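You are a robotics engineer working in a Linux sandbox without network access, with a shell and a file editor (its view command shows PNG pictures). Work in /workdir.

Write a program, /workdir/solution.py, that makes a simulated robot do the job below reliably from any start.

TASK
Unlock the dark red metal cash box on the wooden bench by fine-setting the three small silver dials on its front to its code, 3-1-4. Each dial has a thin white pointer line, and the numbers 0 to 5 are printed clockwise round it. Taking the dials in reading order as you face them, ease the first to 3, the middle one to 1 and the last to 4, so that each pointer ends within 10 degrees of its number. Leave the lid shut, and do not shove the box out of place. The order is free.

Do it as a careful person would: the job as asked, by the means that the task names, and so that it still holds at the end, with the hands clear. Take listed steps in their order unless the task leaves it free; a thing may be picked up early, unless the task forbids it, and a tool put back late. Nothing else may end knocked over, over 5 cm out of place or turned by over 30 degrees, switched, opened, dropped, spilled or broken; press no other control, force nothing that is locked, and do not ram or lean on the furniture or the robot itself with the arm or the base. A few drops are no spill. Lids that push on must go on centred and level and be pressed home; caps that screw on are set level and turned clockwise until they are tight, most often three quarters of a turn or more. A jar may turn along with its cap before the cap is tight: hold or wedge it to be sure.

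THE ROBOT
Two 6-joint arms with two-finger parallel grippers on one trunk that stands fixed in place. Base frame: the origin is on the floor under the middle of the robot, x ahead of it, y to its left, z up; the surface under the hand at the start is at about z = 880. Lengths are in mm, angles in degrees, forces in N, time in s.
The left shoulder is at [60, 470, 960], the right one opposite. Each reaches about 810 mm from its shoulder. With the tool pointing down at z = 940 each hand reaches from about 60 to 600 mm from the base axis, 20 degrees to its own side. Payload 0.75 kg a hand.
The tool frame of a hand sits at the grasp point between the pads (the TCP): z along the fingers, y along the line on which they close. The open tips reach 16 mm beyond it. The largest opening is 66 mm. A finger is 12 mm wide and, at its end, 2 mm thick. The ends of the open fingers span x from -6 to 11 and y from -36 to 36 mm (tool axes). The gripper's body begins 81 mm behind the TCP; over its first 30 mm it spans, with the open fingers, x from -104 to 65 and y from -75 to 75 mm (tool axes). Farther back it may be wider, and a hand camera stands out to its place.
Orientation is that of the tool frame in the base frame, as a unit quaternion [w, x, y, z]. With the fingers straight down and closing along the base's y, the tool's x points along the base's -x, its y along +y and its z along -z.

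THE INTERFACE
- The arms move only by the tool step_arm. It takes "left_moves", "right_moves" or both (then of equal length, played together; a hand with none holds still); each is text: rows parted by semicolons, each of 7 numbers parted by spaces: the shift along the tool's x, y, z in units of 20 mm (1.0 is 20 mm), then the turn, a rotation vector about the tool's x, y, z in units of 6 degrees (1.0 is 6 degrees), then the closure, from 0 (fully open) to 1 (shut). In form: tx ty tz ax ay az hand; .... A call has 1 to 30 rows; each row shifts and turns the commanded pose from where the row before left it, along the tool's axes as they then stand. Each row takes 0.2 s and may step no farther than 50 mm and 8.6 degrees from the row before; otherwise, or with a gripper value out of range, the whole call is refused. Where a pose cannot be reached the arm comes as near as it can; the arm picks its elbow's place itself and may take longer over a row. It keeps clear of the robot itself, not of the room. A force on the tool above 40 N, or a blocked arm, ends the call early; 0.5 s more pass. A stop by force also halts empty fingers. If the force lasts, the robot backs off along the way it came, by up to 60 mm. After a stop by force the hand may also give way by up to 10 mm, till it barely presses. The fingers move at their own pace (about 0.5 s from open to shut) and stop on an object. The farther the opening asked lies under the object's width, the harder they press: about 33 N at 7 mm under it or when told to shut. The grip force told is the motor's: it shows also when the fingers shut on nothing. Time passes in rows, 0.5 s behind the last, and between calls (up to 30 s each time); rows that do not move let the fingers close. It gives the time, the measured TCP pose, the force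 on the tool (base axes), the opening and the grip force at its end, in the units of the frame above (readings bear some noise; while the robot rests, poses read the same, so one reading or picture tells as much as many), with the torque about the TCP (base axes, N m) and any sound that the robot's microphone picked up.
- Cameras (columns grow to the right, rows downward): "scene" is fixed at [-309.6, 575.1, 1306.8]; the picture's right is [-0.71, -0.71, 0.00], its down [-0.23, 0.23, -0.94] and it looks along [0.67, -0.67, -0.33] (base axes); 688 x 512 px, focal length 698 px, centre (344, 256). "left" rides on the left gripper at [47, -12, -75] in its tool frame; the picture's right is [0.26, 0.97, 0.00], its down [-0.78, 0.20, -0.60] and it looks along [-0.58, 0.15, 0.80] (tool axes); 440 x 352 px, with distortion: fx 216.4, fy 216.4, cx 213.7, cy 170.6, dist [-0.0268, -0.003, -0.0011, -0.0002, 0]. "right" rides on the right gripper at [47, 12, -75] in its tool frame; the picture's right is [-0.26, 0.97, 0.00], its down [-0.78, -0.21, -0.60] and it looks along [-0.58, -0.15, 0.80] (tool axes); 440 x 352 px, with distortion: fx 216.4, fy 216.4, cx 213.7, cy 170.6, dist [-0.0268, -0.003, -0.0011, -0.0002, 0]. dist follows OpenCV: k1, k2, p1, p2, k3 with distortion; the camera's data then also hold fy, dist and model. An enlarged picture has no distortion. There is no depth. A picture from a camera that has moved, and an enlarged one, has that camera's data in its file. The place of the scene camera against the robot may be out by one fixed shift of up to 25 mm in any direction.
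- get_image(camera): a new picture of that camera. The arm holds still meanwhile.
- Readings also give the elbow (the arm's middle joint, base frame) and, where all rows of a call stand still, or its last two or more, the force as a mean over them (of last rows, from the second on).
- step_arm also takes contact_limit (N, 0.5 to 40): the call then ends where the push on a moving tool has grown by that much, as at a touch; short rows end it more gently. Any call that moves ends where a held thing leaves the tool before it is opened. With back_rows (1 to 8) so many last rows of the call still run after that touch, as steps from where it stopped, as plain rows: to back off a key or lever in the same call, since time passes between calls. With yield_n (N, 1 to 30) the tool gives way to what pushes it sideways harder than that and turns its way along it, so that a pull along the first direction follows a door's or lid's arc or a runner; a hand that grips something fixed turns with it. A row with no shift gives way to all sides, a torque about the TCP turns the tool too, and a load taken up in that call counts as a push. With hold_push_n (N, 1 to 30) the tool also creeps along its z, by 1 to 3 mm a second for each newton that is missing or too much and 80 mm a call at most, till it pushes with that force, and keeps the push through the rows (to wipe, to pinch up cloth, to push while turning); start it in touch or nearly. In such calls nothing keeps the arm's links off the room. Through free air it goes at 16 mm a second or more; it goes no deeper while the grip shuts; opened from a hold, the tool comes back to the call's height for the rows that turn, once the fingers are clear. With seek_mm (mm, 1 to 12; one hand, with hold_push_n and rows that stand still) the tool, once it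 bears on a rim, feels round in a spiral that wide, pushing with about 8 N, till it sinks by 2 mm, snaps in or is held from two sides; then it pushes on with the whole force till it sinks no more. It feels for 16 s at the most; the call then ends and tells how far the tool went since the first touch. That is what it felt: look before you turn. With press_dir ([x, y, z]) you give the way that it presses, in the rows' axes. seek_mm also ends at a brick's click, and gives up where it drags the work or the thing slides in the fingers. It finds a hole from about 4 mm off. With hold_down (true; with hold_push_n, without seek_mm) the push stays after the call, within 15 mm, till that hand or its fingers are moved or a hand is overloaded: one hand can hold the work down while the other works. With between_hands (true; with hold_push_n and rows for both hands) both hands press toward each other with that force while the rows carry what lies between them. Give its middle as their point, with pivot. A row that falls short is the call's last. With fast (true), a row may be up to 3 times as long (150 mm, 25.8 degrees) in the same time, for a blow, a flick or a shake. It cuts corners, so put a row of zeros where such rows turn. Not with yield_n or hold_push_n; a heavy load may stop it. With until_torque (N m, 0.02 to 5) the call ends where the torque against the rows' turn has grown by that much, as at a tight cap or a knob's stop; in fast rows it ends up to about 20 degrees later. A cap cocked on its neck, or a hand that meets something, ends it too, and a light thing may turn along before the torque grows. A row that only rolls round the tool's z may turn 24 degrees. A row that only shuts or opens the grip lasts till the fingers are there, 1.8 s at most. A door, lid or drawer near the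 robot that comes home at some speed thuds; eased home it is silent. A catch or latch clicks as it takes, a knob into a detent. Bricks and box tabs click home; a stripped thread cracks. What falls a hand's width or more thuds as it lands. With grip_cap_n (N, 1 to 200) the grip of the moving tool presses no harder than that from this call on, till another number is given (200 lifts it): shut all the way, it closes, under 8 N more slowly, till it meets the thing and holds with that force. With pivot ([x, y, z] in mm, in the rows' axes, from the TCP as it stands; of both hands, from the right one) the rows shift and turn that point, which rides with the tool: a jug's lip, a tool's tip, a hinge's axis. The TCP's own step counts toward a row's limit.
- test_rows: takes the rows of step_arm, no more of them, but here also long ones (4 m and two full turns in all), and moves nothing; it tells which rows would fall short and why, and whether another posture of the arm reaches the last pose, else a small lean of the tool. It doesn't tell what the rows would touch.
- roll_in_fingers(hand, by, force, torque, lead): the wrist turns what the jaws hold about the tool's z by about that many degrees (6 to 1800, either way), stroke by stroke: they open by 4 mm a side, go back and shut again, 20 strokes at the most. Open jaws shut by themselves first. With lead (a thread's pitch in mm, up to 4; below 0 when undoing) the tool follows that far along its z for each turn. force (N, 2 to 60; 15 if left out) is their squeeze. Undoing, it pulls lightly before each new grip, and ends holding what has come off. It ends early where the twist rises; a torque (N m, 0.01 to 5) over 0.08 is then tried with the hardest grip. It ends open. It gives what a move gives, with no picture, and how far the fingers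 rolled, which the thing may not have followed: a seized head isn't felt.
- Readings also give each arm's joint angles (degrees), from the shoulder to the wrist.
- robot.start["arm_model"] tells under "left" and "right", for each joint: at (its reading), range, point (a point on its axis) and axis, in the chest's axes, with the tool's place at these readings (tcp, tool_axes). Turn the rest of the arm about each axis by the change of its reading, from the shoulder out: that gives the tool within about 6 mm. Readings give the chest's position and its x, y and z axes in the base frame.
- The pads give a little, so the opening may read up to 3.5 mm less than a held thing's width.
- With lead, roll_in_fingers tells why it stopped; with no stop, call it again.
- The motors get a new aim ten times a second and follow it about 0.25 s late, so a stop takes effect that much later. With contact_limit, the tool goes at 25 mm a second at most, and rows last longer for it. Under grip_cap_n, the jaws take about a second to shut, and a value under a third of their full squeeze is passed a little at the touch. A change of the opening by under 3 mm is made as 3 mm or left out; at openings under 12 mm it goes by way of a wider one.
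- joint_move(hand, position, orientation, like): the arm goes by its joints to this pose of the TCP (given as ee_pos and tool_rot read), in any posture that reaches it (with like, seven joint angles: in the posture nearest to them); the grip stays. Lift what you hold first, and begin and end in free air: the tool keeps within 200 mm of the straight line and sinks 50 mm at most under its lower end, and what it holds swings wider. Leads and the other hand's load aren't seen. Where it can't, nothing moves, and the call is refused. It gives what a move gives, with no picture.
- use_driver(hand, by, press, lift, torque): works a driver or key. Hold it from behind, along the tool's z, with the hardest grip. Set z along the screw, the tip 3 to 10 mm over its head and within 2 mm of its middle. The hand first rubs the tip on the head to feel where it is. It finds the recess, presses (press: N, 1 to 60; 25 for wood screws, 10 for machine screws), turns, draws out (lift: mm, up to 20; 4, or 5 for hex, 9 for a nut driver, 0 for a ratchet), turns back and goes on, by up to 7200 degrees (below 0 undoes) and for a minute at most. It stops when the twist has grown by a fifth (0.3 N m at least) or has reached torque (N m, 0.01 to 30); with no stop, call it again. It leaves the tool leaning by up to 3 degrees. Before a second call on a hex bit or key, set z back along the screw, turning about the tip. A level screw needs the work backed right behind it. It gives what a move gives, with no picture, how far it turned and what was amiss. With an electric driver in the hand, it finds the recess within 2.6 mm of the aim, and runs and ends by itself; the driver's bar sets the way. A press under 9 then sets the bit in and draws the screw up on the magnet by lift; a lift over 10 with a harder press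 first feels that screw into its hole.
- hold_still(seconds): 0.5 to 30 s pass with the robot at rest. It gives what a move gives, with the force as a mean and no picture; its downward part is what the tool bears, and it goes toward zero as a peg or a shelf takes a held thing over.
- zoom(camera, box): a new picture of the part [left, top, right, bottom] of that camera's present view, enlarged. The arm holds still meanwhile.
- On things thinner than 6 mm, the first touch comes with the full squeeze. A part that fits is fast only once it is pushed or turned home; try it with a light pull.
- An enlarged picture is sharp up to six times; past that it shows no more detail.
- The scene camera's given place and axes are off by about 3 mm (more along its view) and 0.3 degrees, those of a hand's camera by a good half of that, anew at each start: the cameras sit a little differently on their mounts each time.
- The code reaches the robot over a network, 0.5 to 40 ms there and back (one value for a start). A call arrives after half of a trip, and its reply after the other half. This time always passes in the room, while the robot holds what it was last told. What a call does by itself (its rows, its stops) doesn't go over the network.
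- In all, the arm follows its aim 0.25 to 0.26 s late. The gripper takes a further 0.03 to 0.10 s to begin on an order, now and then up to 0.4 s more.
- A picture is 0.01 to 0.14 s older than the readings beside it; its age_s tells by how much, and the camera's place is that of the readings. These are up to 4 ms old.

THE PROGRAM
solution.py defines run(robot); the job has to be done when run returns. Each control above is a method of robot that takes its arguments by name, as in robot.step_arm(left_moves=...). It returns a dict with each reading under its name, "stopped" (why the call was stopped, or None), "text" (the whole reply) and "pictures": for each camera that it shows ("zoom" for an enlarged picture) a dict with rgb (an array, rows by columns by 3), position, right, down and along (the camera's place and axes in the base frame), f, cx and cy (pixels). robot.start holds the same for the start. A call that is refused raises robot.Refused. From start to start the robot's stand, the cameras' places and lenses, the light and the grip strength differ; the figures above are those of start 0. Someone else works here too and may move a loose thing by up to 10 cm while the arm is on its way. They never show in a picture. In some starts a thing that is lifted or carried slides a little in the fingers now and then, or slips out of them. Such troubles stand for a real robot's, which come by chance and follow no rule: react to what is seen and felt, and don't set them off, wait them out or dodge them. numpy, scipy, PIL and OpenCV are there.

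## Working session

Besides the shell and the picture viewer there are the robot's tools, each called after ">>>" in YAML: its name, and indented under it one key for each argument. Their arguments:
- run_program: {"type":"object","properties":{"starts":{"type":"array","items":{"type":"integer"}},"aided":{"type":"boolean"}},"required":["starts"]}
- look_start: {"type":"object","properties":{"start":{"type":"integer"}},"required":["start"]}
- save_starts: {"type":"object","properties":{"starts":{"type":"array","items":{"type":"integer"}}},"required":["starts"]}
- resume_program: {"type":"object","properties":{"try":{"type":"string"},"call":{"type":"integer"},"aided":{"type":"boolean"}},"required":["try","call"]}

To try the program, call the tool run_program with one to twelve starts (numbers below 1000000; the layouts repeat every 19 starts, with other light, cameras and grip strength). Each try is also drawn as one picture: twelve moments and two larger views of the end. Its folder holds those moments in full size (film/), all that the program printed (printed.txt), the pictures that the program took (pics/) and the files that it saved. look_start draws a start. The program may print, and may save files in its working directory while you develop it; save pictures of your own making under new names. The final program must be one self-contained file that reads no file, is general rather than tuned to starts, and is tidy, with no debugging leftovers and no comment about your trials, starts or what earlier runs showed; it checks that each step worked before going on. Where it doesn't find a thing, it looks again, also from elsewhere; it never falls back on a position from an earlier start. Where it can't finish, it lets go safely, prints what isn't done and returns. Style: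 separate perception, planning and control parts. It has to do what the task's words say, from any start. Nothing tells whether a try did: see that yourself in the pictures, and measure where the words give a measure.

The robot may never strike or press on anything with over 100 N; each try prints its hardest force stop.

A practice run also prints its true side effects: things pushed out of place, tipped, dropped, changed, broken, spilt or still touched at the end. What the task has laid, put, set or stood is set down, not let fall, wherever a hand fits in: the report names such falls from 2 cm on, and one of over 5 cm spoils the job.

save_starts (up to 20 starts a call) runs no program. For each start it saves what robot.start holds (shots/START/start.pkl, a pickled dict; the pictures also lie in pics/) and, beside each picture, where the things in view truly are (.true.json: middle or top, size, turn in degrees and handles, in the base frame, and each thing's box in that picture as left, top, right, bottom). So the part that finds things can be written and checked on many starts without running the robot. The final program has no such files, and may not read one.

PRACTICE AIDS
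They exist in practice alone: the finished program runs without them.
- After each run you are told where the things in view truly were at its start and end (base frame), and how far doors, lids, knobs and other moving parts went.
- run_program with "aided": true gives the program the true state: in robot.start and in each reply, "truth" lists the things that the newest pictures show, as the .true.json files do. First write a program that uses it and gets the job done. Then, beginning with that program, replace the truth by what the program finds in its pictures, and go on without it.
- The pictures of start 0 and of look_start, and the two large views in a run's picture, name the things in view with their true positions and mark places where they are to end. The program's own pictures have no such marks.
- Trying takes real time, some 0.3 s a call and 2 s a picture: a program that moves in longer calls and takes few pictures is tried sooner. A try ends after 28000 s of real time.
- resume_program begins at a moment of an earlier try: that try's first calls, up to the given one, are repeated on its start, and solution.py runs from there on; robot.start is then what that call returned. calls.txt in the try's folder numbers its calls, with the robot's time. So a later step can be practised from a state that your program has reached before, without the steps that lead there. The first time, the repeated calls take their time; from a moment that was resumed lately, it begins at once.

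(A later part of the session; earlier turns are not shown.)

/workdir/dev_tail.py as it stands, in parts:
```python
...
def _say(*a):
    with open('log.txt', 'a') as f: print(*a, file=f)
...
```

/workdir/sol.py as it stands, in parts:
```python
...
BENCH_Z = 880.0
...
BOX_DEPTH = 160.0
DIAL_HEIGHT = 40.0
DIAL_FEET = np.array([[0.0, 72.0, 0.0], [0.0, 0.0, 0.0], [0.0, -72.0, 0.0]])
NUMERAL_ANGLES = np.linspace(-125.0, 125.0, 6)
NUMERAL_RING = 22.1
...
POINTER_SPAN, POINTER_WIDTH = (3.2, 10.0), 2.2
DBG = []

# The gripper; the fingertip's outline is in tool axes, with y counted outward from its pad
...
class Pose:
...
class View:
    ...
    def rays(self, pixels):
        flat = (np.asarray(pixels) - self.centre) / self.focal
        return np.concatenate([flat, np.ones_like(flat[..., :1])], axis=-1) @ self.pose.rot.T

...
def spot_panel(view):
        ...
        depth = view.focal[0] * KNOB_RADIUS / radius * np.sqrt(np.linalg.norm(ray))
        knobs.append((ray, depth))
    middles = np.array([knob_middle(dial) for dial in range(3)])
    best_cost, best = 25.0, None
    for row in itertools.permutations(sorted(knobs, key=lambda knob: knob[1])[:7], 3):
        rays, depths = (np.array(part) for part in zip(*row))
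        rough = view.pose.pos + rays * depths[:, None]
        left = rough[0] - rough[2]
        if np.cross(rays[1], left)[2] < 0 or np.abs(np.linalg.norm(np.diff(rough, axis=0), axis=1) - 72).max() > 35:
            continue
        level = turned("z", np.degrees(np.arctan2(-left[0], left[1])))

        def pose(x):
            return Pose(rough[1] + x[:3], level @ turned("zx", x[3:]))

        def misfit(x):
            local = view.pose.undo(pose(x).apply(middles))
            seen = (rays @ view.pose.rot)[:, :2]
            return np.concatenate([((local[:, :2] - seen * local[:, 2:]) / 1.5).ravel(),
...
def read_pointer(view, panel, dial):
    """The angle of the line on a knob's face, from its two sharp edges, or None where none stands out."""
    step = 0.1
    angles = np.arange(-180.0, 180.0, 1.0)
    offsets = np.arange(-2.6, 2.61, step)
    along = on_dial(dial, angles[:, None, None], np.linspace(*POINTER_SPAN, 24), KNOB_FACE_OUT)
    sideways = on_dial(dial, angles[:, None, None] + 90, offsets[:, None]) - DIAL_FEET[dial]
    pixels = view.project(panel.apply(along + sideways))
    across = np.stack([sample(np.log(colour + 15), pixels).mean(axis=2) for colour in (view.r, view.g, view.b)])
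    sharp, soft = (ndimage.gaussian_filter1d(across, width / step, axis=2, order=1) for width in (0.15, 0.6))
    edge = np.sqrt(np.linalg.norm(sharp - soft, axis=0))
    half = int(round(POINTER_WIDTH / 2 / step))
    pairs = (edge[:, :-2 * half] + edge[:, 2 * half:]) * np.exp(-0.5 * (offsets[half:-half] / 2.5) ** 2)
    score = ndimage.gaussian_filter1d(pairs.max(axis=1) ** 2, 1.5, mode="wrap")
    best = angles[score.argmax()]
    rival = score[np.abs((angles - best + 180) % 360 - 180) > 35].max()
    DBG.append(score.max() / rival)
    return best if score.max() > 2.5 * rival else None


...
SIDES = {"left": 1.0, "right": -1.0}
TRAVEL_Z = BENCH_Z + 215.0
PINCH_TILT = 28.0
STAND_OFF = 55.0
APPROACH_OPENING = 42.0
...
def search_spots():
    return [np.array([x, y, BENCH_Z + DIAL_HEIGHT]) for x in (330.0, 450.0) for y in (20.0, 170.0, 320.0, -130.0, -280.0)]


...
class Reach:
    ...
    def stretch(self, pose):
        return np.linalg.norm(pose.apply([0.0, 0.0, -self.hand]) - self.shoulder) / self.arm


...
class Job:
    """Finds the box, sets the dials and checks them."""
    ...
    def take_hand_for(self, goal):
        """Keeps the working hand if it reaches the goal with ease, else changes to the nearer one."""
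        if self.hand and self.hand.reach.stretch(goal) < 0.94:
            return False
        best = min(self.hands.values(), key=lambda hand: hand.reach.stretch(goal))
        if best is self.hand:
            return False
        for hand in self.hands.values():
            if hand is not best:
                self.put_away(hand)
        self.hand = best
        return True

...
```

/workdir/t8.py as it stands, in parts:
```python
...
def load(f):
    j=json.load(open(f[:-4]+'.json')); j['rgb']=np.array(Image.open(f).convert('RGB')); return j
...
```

View /workdir/runs/008_start0/film.png

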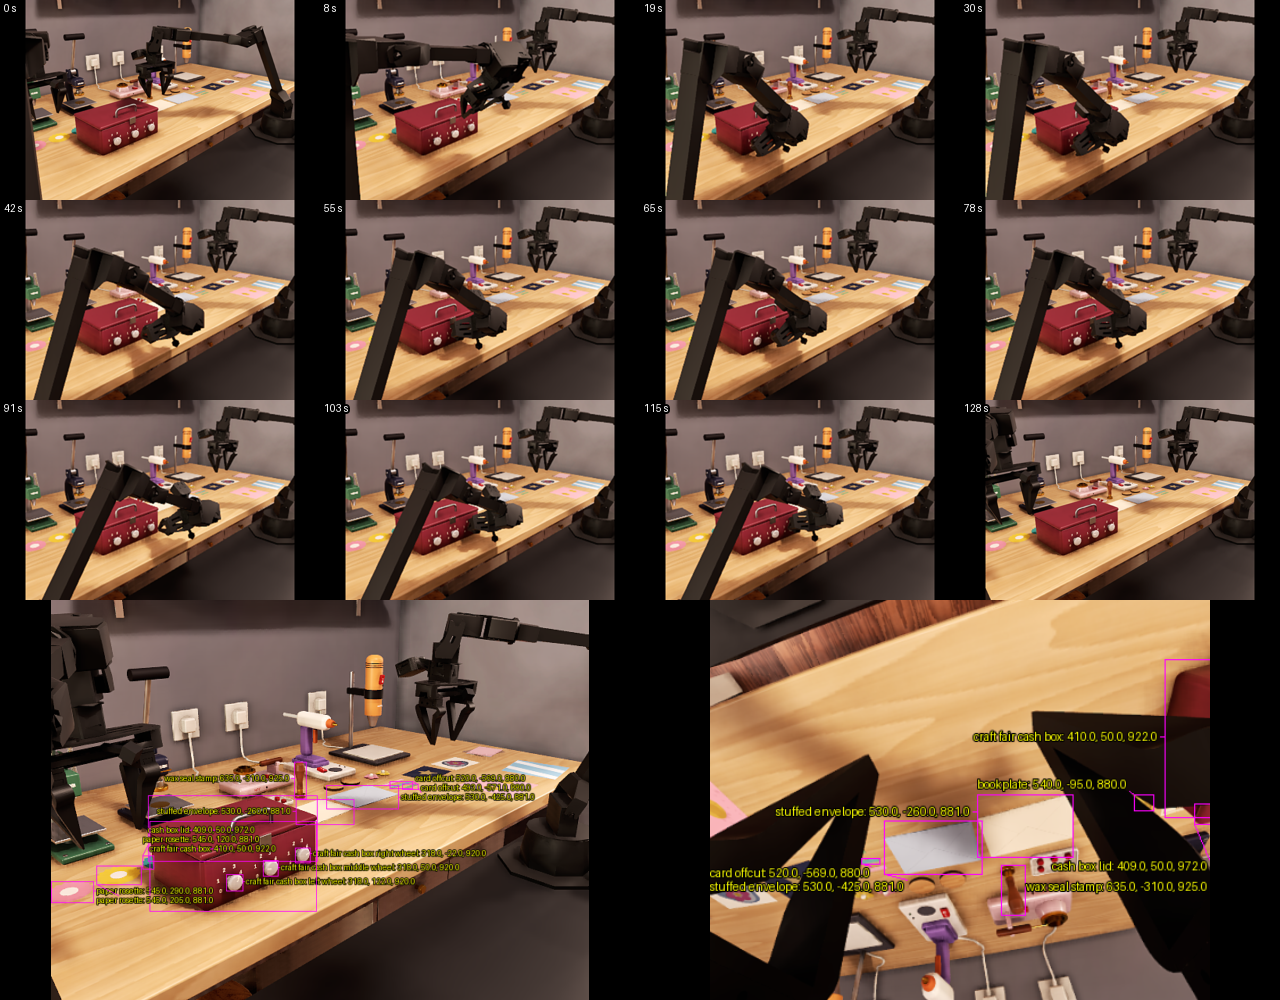

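```bash
cd /workdir && cat runs/008_start0/printed.txt; cut -c1-230 runs/008_start0/log.txt | head -120
```

```text
first dial 0 degrees from 3
middle dial 0 degrees from 1
last dial 0 degrees from 4
1 get_image scene box [410.0, 50.0, 922.0] -90.0 tilt 0 dials [100.0, 150.0, 150.0]
2 1.0 r 2 [  0.3  -0.5 -40.6] [0. 0. 0.] 0.0 -> [344.7, -75.4, 1078.1] F [-14.8, -22.5, -13.3] w 66.0 0.1 j [54.3, 29.6, 0.0, 43.7, -0.2, 106.9, 54.0]  
3 3.8 r 11 [  95.  -254.5  -16.4] [-0.2  0.1  0.1] 0.0 -> [254.6, -325.7, 1093.2] F [9.0, 8.6, 6.7] w 66.0 0.0 j [36.3, -21.6, 0.0, 105.4, 0.4, 96.5, 36.4]  
4 4.7 l 2 [  0.4   0.2 -40.3] [0. 0. 0.] 0.0 -> [426.2, 281.6, 1074.5] F [-11.2, 6.7, -8.9] w 66.0 0.1 j [27.2, 11.0, 0.0, 73.1, 0.0, 96.5, 27.1]  
5 7.8 l 13 [ 246.2 -190.8  -74.1] [  0.3 -41.5  -0.2] 0.0 -> [164.6, 92.4, 1065.6] F [2.0, 13.1, -5.0] w 66.0 0.1 j [94.2, 4.2, 0.0, 93.3, -41.3, 87.2, 98.2]  
6 zoom left box [410.0, 50.0, 922.0] -90.0 tilt 0 dials [100.0, 150.0, 150.0]
   CAL left True [-1.83  1.27  2.6 ]
7 get_image left box [410.0, 50.0, 922.0] -90.0 tilt 0 dials [100.0, 150.0, 150.0]
8 zoom left box [410.0, 50.0, 922.0] -90.0 tilt 0 dials [100.0, 150.0, 150.0]
9 10.9 l 10 [ 23.   13.8 135.4] [  4.  -20.8   4.3] 0.0 -> [254.3, 98.5, 967.9] F [-1.1, -3.1, 5.9] w 66.0 0.1 j [87.0, 11.3, 0.0, 116.0, -71.5, 67.5, 121.2]  
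10 zoom left box [410.0, 50.0, 922.0] -90.0 tilt 0 dials [100.0, 150.0, 150.0]
   LOOK 0 True knob in tool [16.3  9.9 63.8] moved [-8.5  6.3 -5.9] rot [ 2.8 -0.1 -4.9]
   READ 0 50.0 23.8
11 13.3 l 2 [0. 0. 0.] [0. 0. 0.] 0.3636 -> [254.5, 99.0, 966.0] F [-0.3, 0.9, 3.8] w 42.0 0.0 j [87.0, 11.5, 0.0, 116.2, -71.6, 67.4, 121.3]  
12 14.8 l 4 [12.4  9.3 32.9] [ -1.6   0.1 -12.3] 0.3636 -> [278.3, 104.8, 939.8] F [-1.0, -3.4, 5.3] w 42.0 0.0 j [83.3, 15.0, 0.0, 117.3, -74.7, 64.6, 137.2]  
13 zoom left box [410.0, 50.0, 922.0] -90.0 tilt 0 dials [100.0, 150.0, 150.0]
   LOOK 0 True knob in tool [ 3.5  2.  30.2] moved [-0.7  0.8 -1.5] rot [ 2.7  0.1 -5. ]
14 16.6 l 6 [ 1.9  2.  20.2] [ 0.1  0.4 -0.1] 0.3636 -> [296.4, 106.5, 928.1] F [-2.3, 1.3, 4.9] w 42.0 0.0 j [80.3, 16.6, 0.0, 117.6, -77.3, 62.0, 138.6]  
15 17.3 l 1 [ 0.5 -1.1 -1.2] [-0.1  0.3 -0.1] 0.3636 -> [296.1, 107.0, 926.3] F [-2.8, 8.7, 2.9] w 42.0 0.1 j [80.2, 16.7, 0.0, 117.6, -76.8, 61.7, 138.2]  
16 18.1 l 1 [-1.1 -1.9 -1.7] [ 0.2 -0.1 -0.2] 0.3636 -> [296.0, 106.9, 926.2] F [-1.0, 11.4, 2.3] w 42.0 0.1 j [80.2, 16.7, 0.0, 117.5, -76.6, 61.7, 138.1]  
17 18.8 l 1 [-1.3 -1.8 -1.7] [ 0.3 -0.2 -0.2] 0.3636 -> [295.5, 105.4, 926.9] F [-0.4, 2.4, 1.5] w 42.0 0.2 j [80.4, 16.7, 0.0, 117.4, -76.9, 61.7, 138.6]  
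18 zoom left box [410.0, 50.0, 922.0] -90.0 tilt 0 dials [100.0, 150.0, 150.0]
   LOOK 0 True knob in tool [0.2 0.7 8.9] moved [-0.   0.9 -0. ] rot [ 2.9 -0.  -5.1]
19 21.3 l 2 [0. 0. 0.] [0. 0. 0.] 1.0 -> [295.2, 105.4, 926.9] F [-1.3, 0.7, 1.3] w 25.4 9.3 j [80.4, 16.7, 0.0, 117.4, -76.8, 61.8, 138.4]  
20 23.4 l 8 [0. 0. 0.] [ 0.   0.  28.2] 1.0 -> [295.1, 105.2, 926.9] F [-1.9, 4.7, 1.0] w 25.4 10.7 j [80.5, 16.7, 0.0, 117.4, -76.7, 61.8, 110.6]  
21 24.5 l 2 [0. 0. 0.] [0. 0. 0.] 0.3636 -> [295.2, 104.5, 927.5] F [-0.6, 5.3, 1.6] w 42.5 0.0 j [80.5, 16.7, 0.0, 117.3, -77.0, 61.8, 110.5]  
22 zoom left box [410.0, 50.0, 922.0] -90.0 tilt 0 dials [126.7, 150.0, 150.0]
   LOOK 0 True knob in tool [1.4 0.6 9.5] moved [-0.1 -0.6 -0.4] rot [ 3.  -0.1 -5.2]
   READ 0 22.0 8.2
23 26.3 l 5 [-0.1  1.2 -0.5] [ -0.1  -0.1 -25.9] 0.3636 -> [295.2, 104.2, 927.9] F [1.4, -0.1, 1.5] w 42.5 0.1 j [80.5, 16.7, 0.0, 117.3, -77.1, 61.8, 136.1]  
24 27.0 l 1 [-0.1  1.5 -0.3] [-0.2 -0.1 -0.5] 0.3636 -> [295.1, 105.0, 927.6] F [2.1, -0.4, -0.3] w 42.5 0.0 j [80.5, 16.7, 0.0, 117.3, -76.9, 61.9, 136.2]  
25 27.8 l 1 [-0.3  0.7 -0.3] [ 0.1 -0.1 -0.1] 0.3636 -> [295.1, 105.1, 927.6] F [2.3, -4.5, 0.3] w 42.5 0.1 j [80.5, 16.7, 0.0, 117.3, -76.9, 62.0, 136.4]  
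26 zoom left box [410.0, 50.0, 922.0] -90.0 tilt 0 dials [126.7, 150.0, 150.0]
   LOOK 0 True knob in tool [1.1 0.6 9.6] moved [-0.1  0.   0.1] rot [ 2.9  0.  -5. ]
27 30.0 l 2 [0. 0. 0.] [0. 0. 0.] 1.0 -> [295.1, 105.6, 927.8] F [3.2, -6.6, 0.0] w 25.4 9.4 j [80.5, 16.7, 0.0, 117.4, -77.0, 62.1, 136.9]  
28 31.9 l 7 [0. 0. 0.] [ 0.   0.  24.8] 1.0 -> [294.4, 105.3, 927.8] F [0.3, -3.2, 0.2] w 25.4 10.1 j [80.7, 16.7, 0.0, 117.5, -77.1, 62.1, 112.4]  
29 33.1 l 2 [0. 0. 0.] [0. 0. 0.] 0.3636 -> [294.3, 105.7, 927.4] F [0.0, -4.9, 0.2] w 42.5 0.1 j [80.7, 16.7, 0.0, 117.5, -77.0, 62.1, 112.1]  ['heard: click']
30 zoom left box [410.0, 50.0, 922.0] -90.0 tilt 0 dials [150.3, 150.0, 150.0]
   LOOK 0 True knob in tool [ 0.9 -0.4 10.2] moved [-0.2  0.  -0.3] rot [ 2.9 -0.  -5.2]
   READ 0 0.0 10.9
31 35.1 l 6 [  0.    0.  -54.5] [0. 0. 0.] 0.3636 -> [247.6, 107.3, 947.2] F [2.1, -12.1, -6.7] w 42.5 0.1 j [88.1, 13.4, 0.0, 117.8, -71.1, 68.5, 109.8]  
32 36.2 l 2 [0. 0. 0.] [0. 0. 0.] 0.0 -> [247.2, 107.4, 947.3] F [2.2, -9.3, -6.0] w 66.0 0.2 j [88.2, 13.3, 0.0, 117.8, -71.0, 68.5, 109.8]  
33 37.3 l 3 [-4.8  2.1 -3.8] [  0.3   0.1 -12.9] 0.0 -> [246.0, 108.7, 953.6] F [1.4, -8.9, -6.6] w 66.0 0.1 j [88.4, 12.2, 0.0, 117.9, -70.5, 68.8, 121.4]  
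34 zoom left box [410.0, 50.0, 922.0] -90.0 tilt 0 dials [150.3, 150.0, 150.0]
   LOOK 0 True knob in tool [ 0.2 -3.3 64.8] moved [-0.2 -3.1  0.9] rot [ 2.7 -0.1 -4.8]
   READ 0 0.0 21.3
35 39.3 l 6 [ -1.7 -75.4  -0.1] [-0.1 -0.1 -0.7] 0.0 -> [240.9, 36.8, 960.3] F [2.5, 15.4, -0.1] w 66.0 0.1 j [89.4, 22.3, 0.0, 100.3, -68.0, 72.1, 116.3]  
36 40.0 l 1 [ 8.3 -3.5  3.6] [-0.3  0.3  1.1] 0.0 -> [240.5, 35.4, 951.6] F [-0.3, 14.0, 1.8] w 66.0 0.1 j [89.4, 23.6, 0.0, 100.0, -68.0, 72.1, 116.1]  
37 zoom left box [410.0, 50.0, 922.0] -90.0 tilt 0 dials [150.3, 150.0, 150.0]
   LOOK 1 True knob in tool [-5.  -2.  67.8] moved [ 5.9 -0.7  4.9] rot [ 2.6 -0.3 -4.8]
   READ 1 -100.0 22.8
38 42.4 l 2 [0. 0. 0.] [0. 0. 0.] 0.3636 -> [239.4, 33.5, 950.5] F [0.5, 14.9, 0.4] w 41.5 0.0 j [89.5, 23.9, 0.0, 99.4, -67.5, 72.1, 115.6]  
39 43.8 l 4 [-7.9  0.5 38.2] [ 0.1 -0.5 14. ] 0.3636 -> [272.9, 31.5, 940.9] F [-3.5, 13.5, 2.1] w 41.5 0.1 j [85.1, 25.5, 0.0, 99.3, -70.4, 68.1, 101.8]  
40 44.5 l 1 [-0.7 -0.3  4. ] [-0.2 -0.1  0. ] 0.3636 -> [277.2, 30.4, 939.6] F [-2.8, 13.5, 1.1] w 41.5 0.0 j [84.6, 26.0, 0.0, 98.7, -70.7, 68.0, 101.6]  
41 zoom left box [410.0, 50.0, 922.0] -90.0 tilt 0 dials [150.3, 150.0, 150.0]
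   LOOK 1 True knob in tool [ 2.9  2.8 29.9] moved [ 0.4  2.8 -0.2] rot [ 2.7 -0.3 -4.8]
42 46.3 l 6 [ 1.3  2.8 19.9] [0.1 0.1 0.1] 0.3636 -> [295.3, 30.9, 932.0] F [-1.9, 5.6, 4.5] w 41.5 0.1 j [82.2, 27.0, 0.0, 98.7, -72.3, 65.8, 102.1]  
43 47.2 l 1 [2.5 0.9 0.4] [0.1 0.1 0.2] 0.3636 -> [295.6, 29.7, 931.8] F [-1.2, -4.4, 4.9] w 41.5 0.0 j [82.2, 27.1, 0.0, 98.8, -72.6, 65.5, 102.5]  
44 47.9 l 1 [ 2.8  2.  -0. ] [-0.2  0.2  0.4] 0.3636 -> [295.2, 32.1, 929.1] F [0.1, -4.5, 4.1] w 41.5 0.0 j [82.2, 27.1, 0.0, 99.3, -72.6, 65.4, 102.6]  
45 zoom left box [410.0, 50.0, 922.0] -90.0 tilt 0 dials [150.3, 150.0, 150.0]
   LOOK 1 True knob in tool [1.7 1.2 9.2] moved [-0.1  0.9 -0.3] rot [ 2.9 -0.5 -5. ]
46 48.8 l 1 [ 0.2  1.2 -0.8] [-0.  -0.   0.4] 0.3636 -> [294.5, 34.7, 926.0] F [-0.5, -7.2, 2.2] w 41.5 0.1 j [82.2, 27.1, 0.0, 99.9, -72.5, 65.4, 102.3]  
47 49.5 l 1 [-3.5 -0.2 -1.5] [ 0.2 -0.3 -0.6] 0.3636 -> [294.6, 34.8, 926.0] F [-0.3, 4.5, -0.2] w 41.5 0.1 j [82.2, 27.1, 0.0, 99.9, -72.6, 65.4, 102.3]  
48 50.2 l 1 [-3.5 -0.3 -1.6] [ 0.2 -0.3 -0.6] 0.3636 -> [294.8, 34.5, 926.4] F [0.0, 1.9, -0.7] w 41.5 0.1 j [82.2, 27.1, 0.0, 99.9, -72.7, 65.4, 102.9]  
49 50.9 l 1 [-3.  -0.2 -1.6] [ 0.2 -0.2 -0. ] 0.3636 -> [295.3, 33.4, 927.7] F [-0.9, 8.1, -4.3] w 41.5 0.1 j [82.2, 27.1, 0.0, 99.6, -72.7, 65.4, 102.4]  
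50 51.6 l 1 [-1.3  0.4 -1.5] [-0.  -0.1 -0.3] 0.3636 -> [294.8, 33.0, 928.0] F [1.9, 1.3, -4.2] w 41.5 0.0 j [82.3, 27.1, 0.0, 99.6, -72.7, 65.5, 102.5]  
51 52.4 l 1 [-1.2  0.8 -0.9] [ 0.1  0.  -0.2] 0.3636 -> [294.7, 33.1, 928.2] F [1.5, 0.1, -5.1] w 41.5 0.1 j [82.3, 27.1, 0.0, 99.6, -72.7, 65.5, 102.4]  
52 zoom left box [410.0, 50.0, 922.0] -90.0 tilt 0 dials [150.3, 150.0, 150.0]
   LOOK 1 True knob in tool [0.5 0.5 9.3] moved [-0.  -0.1 -0.1] rot [ 2.9 -0.6 -4.9]
53 54.6 l 2 [0. 0. 0.] [0. 0. 0.] 1.0 -> [294.7, 33.4, 928.6] F [1.8, -13.1, 0.2] w 25.4 9.3 j [82.3, 27.0, 0.0, 99.6, -72.7, 65.6, 102.5]  
54 56.8 l 8 [0. 0. 0.] [  0.    0.  -28.2] 1.0 -> [294.8, 33.5, 928.6] F [1.7, -5.8, 0.4] w 25.4 9.5 j [82.2, 27.0, 0.0, 99.6, -72.7, 65.6, 130.2]  
55 57.9 l 2 [0. 0. 0.] [0. 0. 0.] 0.3636 -> [294.9, 33.4, 929.2] F [0.8, -9.9, -4.0] w 42.5 0.1 j [82.3, 27.0, 0.0, 99.6, -72.9, 65.6, 131.0]  
56 zoom left box [410.0, 50.0, 922.0] -90.0 tilt 0 dials [150.1, 122.3, 150.0]
   LOOK 1 True knob in tool [0.9 0.5 9.6] moved [0.2 0.  0.3] rot [ 2.8 -0.5 -4.9]
   READ 1 -73.0 18.1
57 59.7 l 5 [-0.4 -0.1 -0.4] [-0.   0.1 27.9] 0.3636 -> [294.5, 33.8, 928.8] F [1.1, -11.5, -4.5] w 42.5 0.0 j [82.3, 26.9, 0.0, 99.7, -72.6, 65.5, 103.2]  
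58 zoom left box [410.0, 50.0, 922.0] -90.0 tilt 0 dials [150.1, 122.3, 150.0]
   LOOK 1 True knob in tool [ 0.7 -0.5 10.1] moved [ 0.1 -0.3 -0.5] rot [ 2.9 -0.4 -5.1]
59 62.0 l 2 [0. 0. 0.] [0. 0. 0.] 1.0 -> [294.1, 33.9, 929.2] F [2.3, -5.9, -0.8] w 25.7 9.8 j [82.3, 26.9, 0.0, 99.7, -72.6, 65.6, 102.8]  
60 63.9 l 7 [0. 0. 0.] [  0.    0.  -27.4] 1.0 -> [294.1, 33.9, 929.3] F [1.3, -9.0, 0.0] w 25.7 10.3 j [82.3, 26.9, 0.0, 99.7, -72.5, 65.5, 129.8]  ['heard: click']
61 65.0 l 2 [0. 0. 0.] [0. 0. 0.] 0.3636 -> [294.1, 33.9, 929.6] F [2.7, -2.3, -4.6] w 41.5 0.0 j [82.3, 26.8, 0.0, 99.7, -72.5, 65.6, 129.9]  
62 zoom left box [410.0, 50.0, 922.0] -90.0 tilt 0 dials [150.1, 99.8, 150.0]
   LOOK 1 True knob in tool [ 1.   0.2 10.6] moved [-0.1  0.4  0.4] rot [ 2.8 -0.3 -5. ]
   READ 1 -50.0 16.4
63 66.8 l 5 [-0.4 -0.4  0.6] [ 0.2  0.1 27.4] 0.3636 -> [293.9, 32.4, 929.7] F [0.1, -11.5, -4.4] w 41.5 0.0 j [82.3, 26.8, 0.0, 99.7, -72.7, 65.3, 103.3]  
64 67.7 l 1 [-0.   1.1  0.7] [-0.2  0.1  0.8] 0.3636 -> [294.7, 33.4, 929.5] F [0.4, -10.4, -5.4] w 41.5 0.0 j [82.2, 26.8, 0.0, 99.7, -72.6, 65.3, 101.8]  
65 zoom left box [410.0, 50.0, 922.0] -90.0 tilt 0 dials [150.1, 99.8, 150.0]
   LOOK 1 True knob in tool [1.7 0.3 9.9] moved [-0.2  0.3 -0.2] rot [ 2.9 -0.4 -5.1]
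66 69.9 l 2 [0. 0. 0.] [0. 0. 0.] 1.0 -> [294.8, 33.7, 929.7] F [1.0, -9.2, 0.2] w 25.4 9.4 j [82.2, 26.7, 0.0, 99.7, -72.6, 65.3, 101.9]  
67 72.1 l 8 [0. 0. 0.] [  0.    0.  -28.2] 1.0 -> [295.3, 34.0, 929.9] F [0.9, -9.5, -0.3] w 25.7 9.6 j [82.1, 26.7, 0.0, 99.8, -72.6, 65.2, 129.7]  
68 73.2 l 2 [0. 0. 0.] [0. 0. 0.] 0.3636 -> [295.3, 34.1, 930.0] F [-0.3, -9.9, -5.1] w 41.5 0.0 j [82.1, 26.6, 0.0, 99.9, -72.6, 65.2, 129.9]  
69 zoom left box [410.0, 50.0, 922.0] -90.0 tilt 0 dials [150.0, 74.8, 150.0]
   LOOK 1 True knob in tool [1.8 0.1 9.7] moved [ 0.2 -0.2  0.3] rot [ 2.8 -0.3 -5. ]
   READ 1 -25.0 14.3
70 75.0 l 5 [ 0.4 -0.6 -0.3] [-0.1 -0.1 27.4] 0.3636 -> [295.3, 34.2, 930.4] F [1.3, -2.6, -5.1] w 41.5 0.0 j [82.1, 26.6, 0.0, 99.9, -72.7, 65.3, 103.0]  
71 75.8 l 1 [ 0.5 -0.9 -0.1] [ 0.  -0.1  0.4] 0.3636 -> [294.9, 33.9, 930.6] F [1.1, -1.0, -4.0] w 41.5 0.0 j [82.2, 26.6, 0.0, 99.8, -72.7, 65.3, 102.5]  
72 zoom left box [410.0, 50.0, 922.0] -90.0 tilt 0 dials [150.0, 74.8, 150.0]
   LOOK 1 True knob in tool [ 2.5 -0.9 10.1] moved [-0.4 -0.1 -0.3] rot [ 3.  -0.5 -5. ]
73 78.2 l 2 [0. 0. 0.] [0. 0. 0.] 1.0 -> [294.7, 33.4, 931.4] F [1.3, 1.9, 0.3] w 25.4 10.0 j [82.2, 26.6, 0.0, 99.8, -72.8, 65.4, 102.3]  
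74 80.3 l 8 [0. 0. 0.] [  0.    0.  -28.2] 1.0 -> [295.1, 34.6, 931.9] F [0.2, 4.9, 0.3] w 25.4 10.2 j [82.2, 26.5, 0.0, 99.7, -72.6, 65.6, 129.9]  ['heard: click']
75 81.5 l 2 [0. 0. 0.] [0. 0. 0.] 0.3636 -> [294.5, 34.0, 932.5] F [0.6, 8.1, -3.2] w 42.5 0.0 j [82.3, 26.5, 0.0, 99.6, -72.6, 65.7, 130.2]  
76 zoom left box [410.0, 50.0, 922.0] -90.0 tilt 0 dials [150.0, 49.7, 150.0]
   LOOK 1 True knob in tool [ 3.6  1.  11.5] moved [0.4 0.5 0.4] rot [ 2.8 -0.3 -5. ]
   READ 1 0.0 27.1
77 83.5 l 6 [  0.    0.  -54.7] [0. 0. 0.] 0.3636 -> [247.5, 33.9, 953.0] F [2.2, -14.6, -5.8] w 42.5 0.2 j [88.6, 23.8, 0.0, 99.7, -69.0, 71.7, 129.5]  
78 84.6 l 2 [0. 0. 0.] [0. 0. 0.] 0.0 -> [247.2, 35.6, 954.3] F [0.4, -15.5, -4.5] w 66.0 0.1 j [88.6, 23.4, 0.0, 100.2, -68.9, 71.5, 129.5]  
79 85.7 l 3 [-0.7  1.5 -1.5] [-0.1  0.4 13.7] 0.0 -> [245.9, 36.4, 955.1] F [1.4, -15.9, -4.5] w 66.0 0.1 j [88.7, 23.1, 0.0, 100.3, -68.4, 71.5, 115.9]  
80 zoom left box [410.0, 50.0, 922.0] -90.0 tilt 0 dials [150.0, 49.7, 150.0]
   LOOK 1 True knob in tool [ 0.5 -2.  64.8] moved [-0.2 -3.   0.5] rot [ 2.7 -0.4 -4.9]
   READ 1 0.0 26.7
81 87.5 l 5 [ -0.6 -74.2  -0.1] [-0.2 -0.1  0.4] 0.0 -> [239.7, -33.0, 964.1] F [0.6, 18.3, -1.2] w 66.0 0.0 j [89.7, 33.7, 0.0, 80.1, -66.0, 75.7, 107.5]  
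82 88.2 l 1 [ 9.9 -4.8  5.7] [-0.5  0.4  0.7] 0.0 -> [239.4, -38.2, 952.2] F [0.4, 18.2, 1.1] w 66.0 0.0 j [89.7, 35.8, 0.0, 78.5, -65.7, 75.7, 107.0]  
83 zoom left box [410.0, 50.0, 922.0] -90.0 tilt 0 dials [150.0, 49.7, 150.0]
   LOOK 2 True knob in tool [-6.7  1.1 67.9] moved [ 6.  -0.5  5.6] rot [ 2.5 -0.8 -4.7]
   READ 2 50.0 22.7
84 90.8 l 2 [0. 0. 0.] [0. 0. 0.] 0.3636 -> [239.1, -39.0, 951.3] F [0.7, 16.0, 1.2] w 42.0 0.0 j [89.7, 36.0, 0.0, 78.2, -65.5, 75.8, 106.8]  
85 92.2 l 4 [-9.   1.4 37.7] [ -0.1  -0.6 -14.6] 0.3636 -> [274.7, -40.0, 944.0] F [-2.5, 12.1, 2.5] w 42.0 0.0 j [85.7, 37.4, 0.0, 77.4, -67.2, 72.6, 120.6]  
86 zoom left box [410.0, 50.0, 922.0] -90.0 tilt 0 dials [150.0, 49.7, 150.0]
   LOOK 2 True knob in tool [ 2.1  3.3 33.1] moved [ 0.4  2.6 -0.3] rot [ 2.5 -0.7 -4.7]
87 94.0 l 6 [ 0.6  3.4 23.1] [ 0.2  0.1 -0.1] 0.3636 -> [294.1, -40.2, 935.8] F [-1.1, -3.8, 5.3] w 42.0 0.0 j [83.5, 38.3, 0.0, 77.7, -68.5, 70.0, 121.6]  
```

```bash
cd /workdir && cut -c1-200 runs/008_start0/log.txt | tail -32; echo; grep -c . runs/008_start16/log.txt; grep -E "READ|CAL" runs/008_start16/log.txt | tr '\n' ';'; echo;  grep -E "READ|CAL" runs/008_start8/log.txt | tr '\n' ';'; echo; awk '$3=="r"||$3=="l"{printf $3}' runs/008_start8/log.txt; echo; awk '$3=="r"||$3=="l"{printf $3}' runs/008_start16/log.txt
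```

```text
103 108.3 l 1 [-2.5 -0.8 -1.1] [ 0.1 -0.1 -0.1] 0.3636 -> [294.1, -36.5, 928.7] F [0.4, -1.9, -5.8] w 41.5 0.1 j [83.4, 38.4, 0.0, 78.9, -68.8, 69.7, 122.4]  
104 109.0 l 1 [-2.2 -0.8 -1.1] [ 0.1 -0.1 -0.5] 0.3636 -> [294.1, -36.6, 929.0] F [0.1, 1.2, -5.5] w 41.5 0.1 j [83.4, 38.4, 0.0, 78.9, -68.8, 69.7, 122.5]  
105 109.8 l 1 [-2.  -0.7 -1. ] [ 0.2  0.  -0.4] 0.3636 -> [294.1, -36.8, 929.4] F [0.9, 2.6, -6.8] w 41.5 0.0 j [83.4, 38.3, 0.0, 78.9, -68.8, 69.7, 122.5]  
106 110.5 l 1 [-1.7 -0.4 -0.8] [ 0.1  0.  -0.2] 0.3636 -> [294.4, -37.0, 930.1] F [1.2, -2.7, -7.1] w 41.5 0.0 j [83.4, 38.3, 0.0, 78.8, -69.0, 69.7, 122.9]  
107 zoom left box [410.0, 50.0, 922.0] -90.0 tilt 0 dials [150.0, 49.9, 173.2]
   LOOK 2 True knob in tool [0.1 0.  9.4] moved [0.3 0.2 0.3] rot [ 2.8 -0.9 -4.9]
108 112.8 l 2 [0. 0. 0.] [0. 0. 0.] 1.0 -> [294.4, -37.1, 931.0] F [0.8, 3.6, -1.3] w 25.2 9.8 j [83.4, 38.3, 0.0, 78.7, -68.9, 69.8, 122.7]  
109 114.9 l 8 [0. 0. 0.] [ 0.   0.  30.4] 1.0 -> [293.9, -37.3, 931.4] F [1.5, -10.3, -1.0] w 25.4 10.0 j [83.5, 38.2, 0.0, 78.7, -68.8, 69.8, 92.8]  ['heard: click']
110 116.1 l 2 [0. 0. 0.] [0. 0. 0.] 0.3636 -> [293.9, -37.4, 932.1] F [2.2, -8.9, -5.7] w 42.5 0.0 j [83.5, 38.1, 0.0, 78.8, -68.9, 69.8, 92.3]  
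111 zoom left box [410.0, 50.0, 922.0] -90.0 tilt 0 dials [150.0, 49.9, 200.1]
   LOOK 2 True knob in tool [ 2.  -0.3 10.6] moved [-0.3 -0.1 -0.2] rot [ 2.9 -1.  -4.9]
   READ 2 0.0 17.8
112 118.1 l 6 [  0.    0.  -54.7] [0. 0. 0.] 0.3636 -> [246.7, -35.6, 959.6] F [1.6, -19.2, -4.4] w 42.5 0.0 j [89.0, 34.8, 0.0, 79.4, -66.8, 75.3, 92.3]  
113 119.2 l 2 [0. 0. 0.] [0. 0. 0.] 0.0 -> [246.6, -34.9, 959.1] F [1.4, -20.6, -3.7] w 66.0 0.1 j [89.0, 34.8, 0.0, 79.5, -66.8, 75.4, 92.3]  
114 120.3 l 3 [ 3.  -0.2  0. ] [ -0.4   0.4 -14.7] 0.0 -> [245.6, -34.1, 958.4] F [1.1, -15.9, -2.9] w 66.0 0.1 j [89.0, 34.7, 0.0, 79.5, -66.4, 75.6, 106.9]  
115 zoom left box [410.0, 50.0, 922.0] -90.0 tilt 0 dials [150.0, 49.9, 200.1]
   LOOK 2 True knob in tool [ 2.4 -2.9 65.5] moved [ 0.1 -2.7  0.8] rot [ 2.5 -0.9 -4.6]
   READ 2 0.0 27.4
116 122.1 l 5 [-103.6    5.9  -53.1] [0. 0. 0.] 0.0 -> [246.1, -32.8, 1069.0] F [1.5, 0.9, -8.1] w 66.0 0.1 j [89.0, 28.3, 0.0, 68.6, -63.5, 83.1, 90.2]  
117 123.7 l 5 [ 55.8  58.1 -67.4] [-1.9 22.  -6. ] 0.0 -> [161.2, 27.9, 1070.9] F [0.9, -18.2, 3.5] w 66.0 0.2 j [94.0, 16.1, 0.0, 76.0, -41.4, 90.3, 95.1]  
118 get_image left box [410.0, 50.0, 922.0] -90.0 tilt 0 dials [150.0, 49.9, 200.1]
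119 zoom left box [410.0, 50.0, 922.0] -90.0 tilt 0 dials [150.0, 49.9, 200.1]
120 zoom left box [410.0, 50.0, 922.0] -90.0 tilt 0 dials [150.0, 49.9, 200.1]
   LOOK 0 True knob in tool [-26.4  73.  207.9] moved [ 0.5 -0.1 -0.3] rot [ 0.7 -0.4 -4.6]
   READ 0 0.0 19.5
121 zoom left box [410.0, 50.0, 922.0] -90.0 tilt 0 dials [150.0, 49.9, 200.1]
   LOOK 1 True knob in tool [-19.7   1.3 204.2] moved [-1.8  0.   0.5] rot [ 0.8 -0.3 -4.6]
   READ 1 -1.0 10.0
122 zoom left box [410.0, 50.0, 922.0] -90.0 tilt 0 dials [150.0, 49.9, 200.1]
   LOOK 2 True knob in tool [-13.2 -70.3 201.4] moved [-1.   0.2  0.2] rot [ 1.  -0.3 -5.1]
   READ 2 2.0 6.1
123 127.9 l 13 [-91.  301.8   8.6] [-1.1 41.5  0.4] 0.0 -> [249.4, 332.3, 1095.1] F [6.4, -6.0, 1.7] w 66.0 0.1 j [34.8, -23.2, 0.0, 106.4, 1.4, 96.9, 35.1]  

186
   CAL right True [ 1.01 -0.23 -0.65];   READ 2 50.0 31.4;   READ 2 24.0 6.4;   READ 2 0.0 11.8;   READ 2 0.0 23.9;   READ 1 -100.0 17.2;   READ 1 -73.0 5.6;   READ 1 -50.0 7.9;   READ 1 -26.0 11.9;   READ 1 0.0 20.0;   READ 1 0.0 28.0;   READ 0 50.0 21.3;   READ 0 23.0 11.9;   READ 0 0.0 9.6;   READ 0 0.0 12.9;   READ 0 0.0 14.0;   READ 1 0.0 9.9;   READ 2 1.0 3.5;
   CAL left True [ 0.12 -2.51  0.32];   READ 0 50.0 21.8;   READ 0 26.0 10.7;   READ 0 0.0 15.8;   READ 0 0.0 18.1;   READ 1 -100.0 19.7;   READ 1 -71.0 11.5;   READ 1 -52.0 16.6;   READ 1 -24.0 17.3;   READ 1 0.0 16.0;   READ 1 0.0 17.5;   READ 2 50.0 24.8;   READ 2 26.0 8.0;   READ 2 0.0 33.3;   READ 2 0.0 22.3;   READ 0 0.0 13.7;   READ 1 -1.0 5.7;   READ 2 2.0 4.9;
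rrlllllllllllllllllllllllllllllllllllllllllllllllllllllllllllllllllllllllllllllllllllllllllllll
llrrrrrrrrrrrrrrrrrrrrrrrrrrrrrrrrrrrrrrrrrrrrrrrrrrrrrrrrrrrrrrrrrrrrrrrrrrrrrrrrrrrrrrrrrrrrrrrrrrrrrr
```

View /workdir/runs/008_start8/film.png

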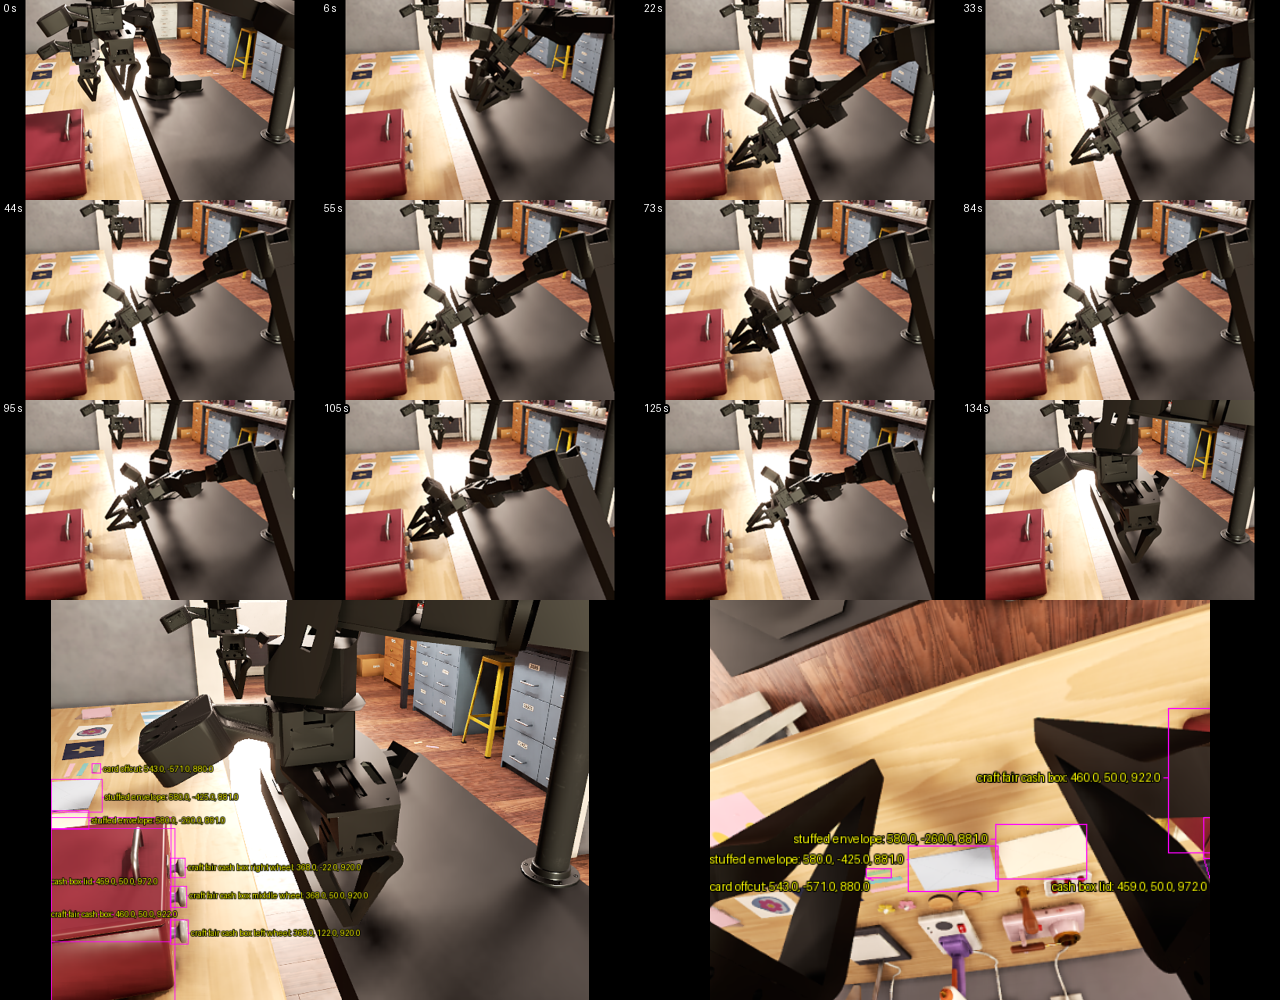

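```bash
cd /workdir && cp sol.py sol_v8.py && python3 - <<'E'
s=open('sol.py').read()
s=s.replace("DBG = []\n","").replace("    DBG.append(score.max() / rival)\n","")
s=s.replace("""DIAL_HEIGHT = 40.0
DIAL_FEET = np.array([[0.0, 72.0, 0.0], [0.0, 0.0, 0.0], [0.0, -72.0, 0.0]])
""","""DIAL_HEIGHT, DIAL_SPACING = 40.0, 72.0
DIAL_FEET = np.outer([1, 0, -1], [0.0, DIAL_SPACING, 0.0])
""")
s=s.replace("""        if np.cross(rays[1], left)[2] < 0 or np.abs(np.linalg.norm(np.diff(rough, axis=0), axis=1) - 72).max() > 35:
            continue
""","""        gaps = np.linalg.norm(np.diff(rough, axis=0), axis=1)
        if np.cross(rays[1], left)[2] < 0 or np.abs(gaps / DIAL_SPACING - 1).max() > 0.5:
            continue
""")
s=s.replace("""    return [np.array([x, y, BENCH_Z + DIAL_HEIGHT]) for x in (330.0, 450.0) for y in (20.0, 170.0, 320.0, -130.0, -280.0)]
""","""    \"\"\"A grid over the part of the bench that the hands reach, each row from its middle outward.\"\"\"
    return [np.array([x, y, BENCH_Z + DIAL_HEIGHT]) for x in (330.0, 450.0) for y in (0.0, 150.0, 300.0, -150.0, -300.0)]
""".replace("(330.0, 450.0) for y in (0.0, 150.0, 300.0, -150.0, -300.0)","(330, 450) for y in (0, 150, 300, -150, -300)"))
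s=s.replace("""TRAVEL_Z = BENCH_Z + 215.0
""","""TRAVEL_Z = BENCH_Z + 215.0
EASY_STRETCH = 0.94
""").replace("stretch(goal) < 0.94","stretch(goal) < EASY_STRETCH")
open('sol.py','w').write(s)
E
awk 'length>120{print FILENAME": "FNR": "length}' sol.py; python3 -m pyflakes sol.py 2>/dev/null
cat > dev_fault.py <<'E'

# ---- fault injection (development only)
_run2 = run
def run(robot):
    global EASY_STRETCH, spot_panel, guess_box_front
    box = [t for t in robot.start['truth'] if t['name'] == 'craft fair cash box'][0]['centre']
    if box[1] < 25:      # sweep: nothing is found until the second round
        real = spot_panel; n = [0]
        def blind(view):
            n[0] += 1
            r = real(view)
            _say('   SPOT', n[0], None if r is None else r.pos.round(0))
            return r if n[0] > 11 else None
        spot_panel = blind
    elif box[0] < 435:   # the box seems to have been moved by one dial
        real = Job.survey_from; n = [0]
        def off(self, *a, **k):
            ok = real(self, *a, **k); n[0] += 1
            if n[0] == 1: self.panel = Pose(self.panel.pos + (0, -72, 0), self.panel.rot)
            return ok
        Job.survey_from = off
    else:                # hand change
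        EASY_STRETCH = 0.80
    _run2(robot)
E
cat sol.py dev_tail.py dev_fault.py > solution.py; python3 -c "import solution"; python3 - <<'E'
import json,glob
for s in range(20):
    t=json.load(open(glob.glob(f'/workdir/shots/{s}/pics/*scene.true.json')[0]))
    t=t if isinstance(t,list) else t.get('things',t)
    b=[x for x in t if x['name']=='craft fair cash box']
    print(s,b[0]['centre'] if b else None,end='; ')
E
```

```text
sol.py: 419: 122
0 [410.0, 50.0, 922.0]; 1 [460.0, 0.0, 922.0]; 2 [460.0, 50.0, 922.0]; 3 [410.0, 50.0, 922.0]; 4 [460.0, 0.0, 922.0]; 5 [460.0, 50.0, 922.0]; 6 [410.0, 50.0, 922.0]; 7 [460.0, 0.0, 922.0]; 8 [460.0, 50.0, 922.0]; 9 [410.0, 50.0, 922.0]; 10 [460.0, 0.0, 922.0]; 11 [460.0, 50.0, 922.0]; 12 [410.0, 50.0, 922.0]; 13 [460.0, 0.0, 922.0]; 14 [460.0, 50.0, 922.0]; 15 [410.0, 50.0, 922.0]; 16 [460.0, 0.0, 922.0]; 17 [460.0, 50.0, 922.0]; 18 [460.0, 50.0, 922.0]; 19 [410.0, 50.0, 922.0]; 
```

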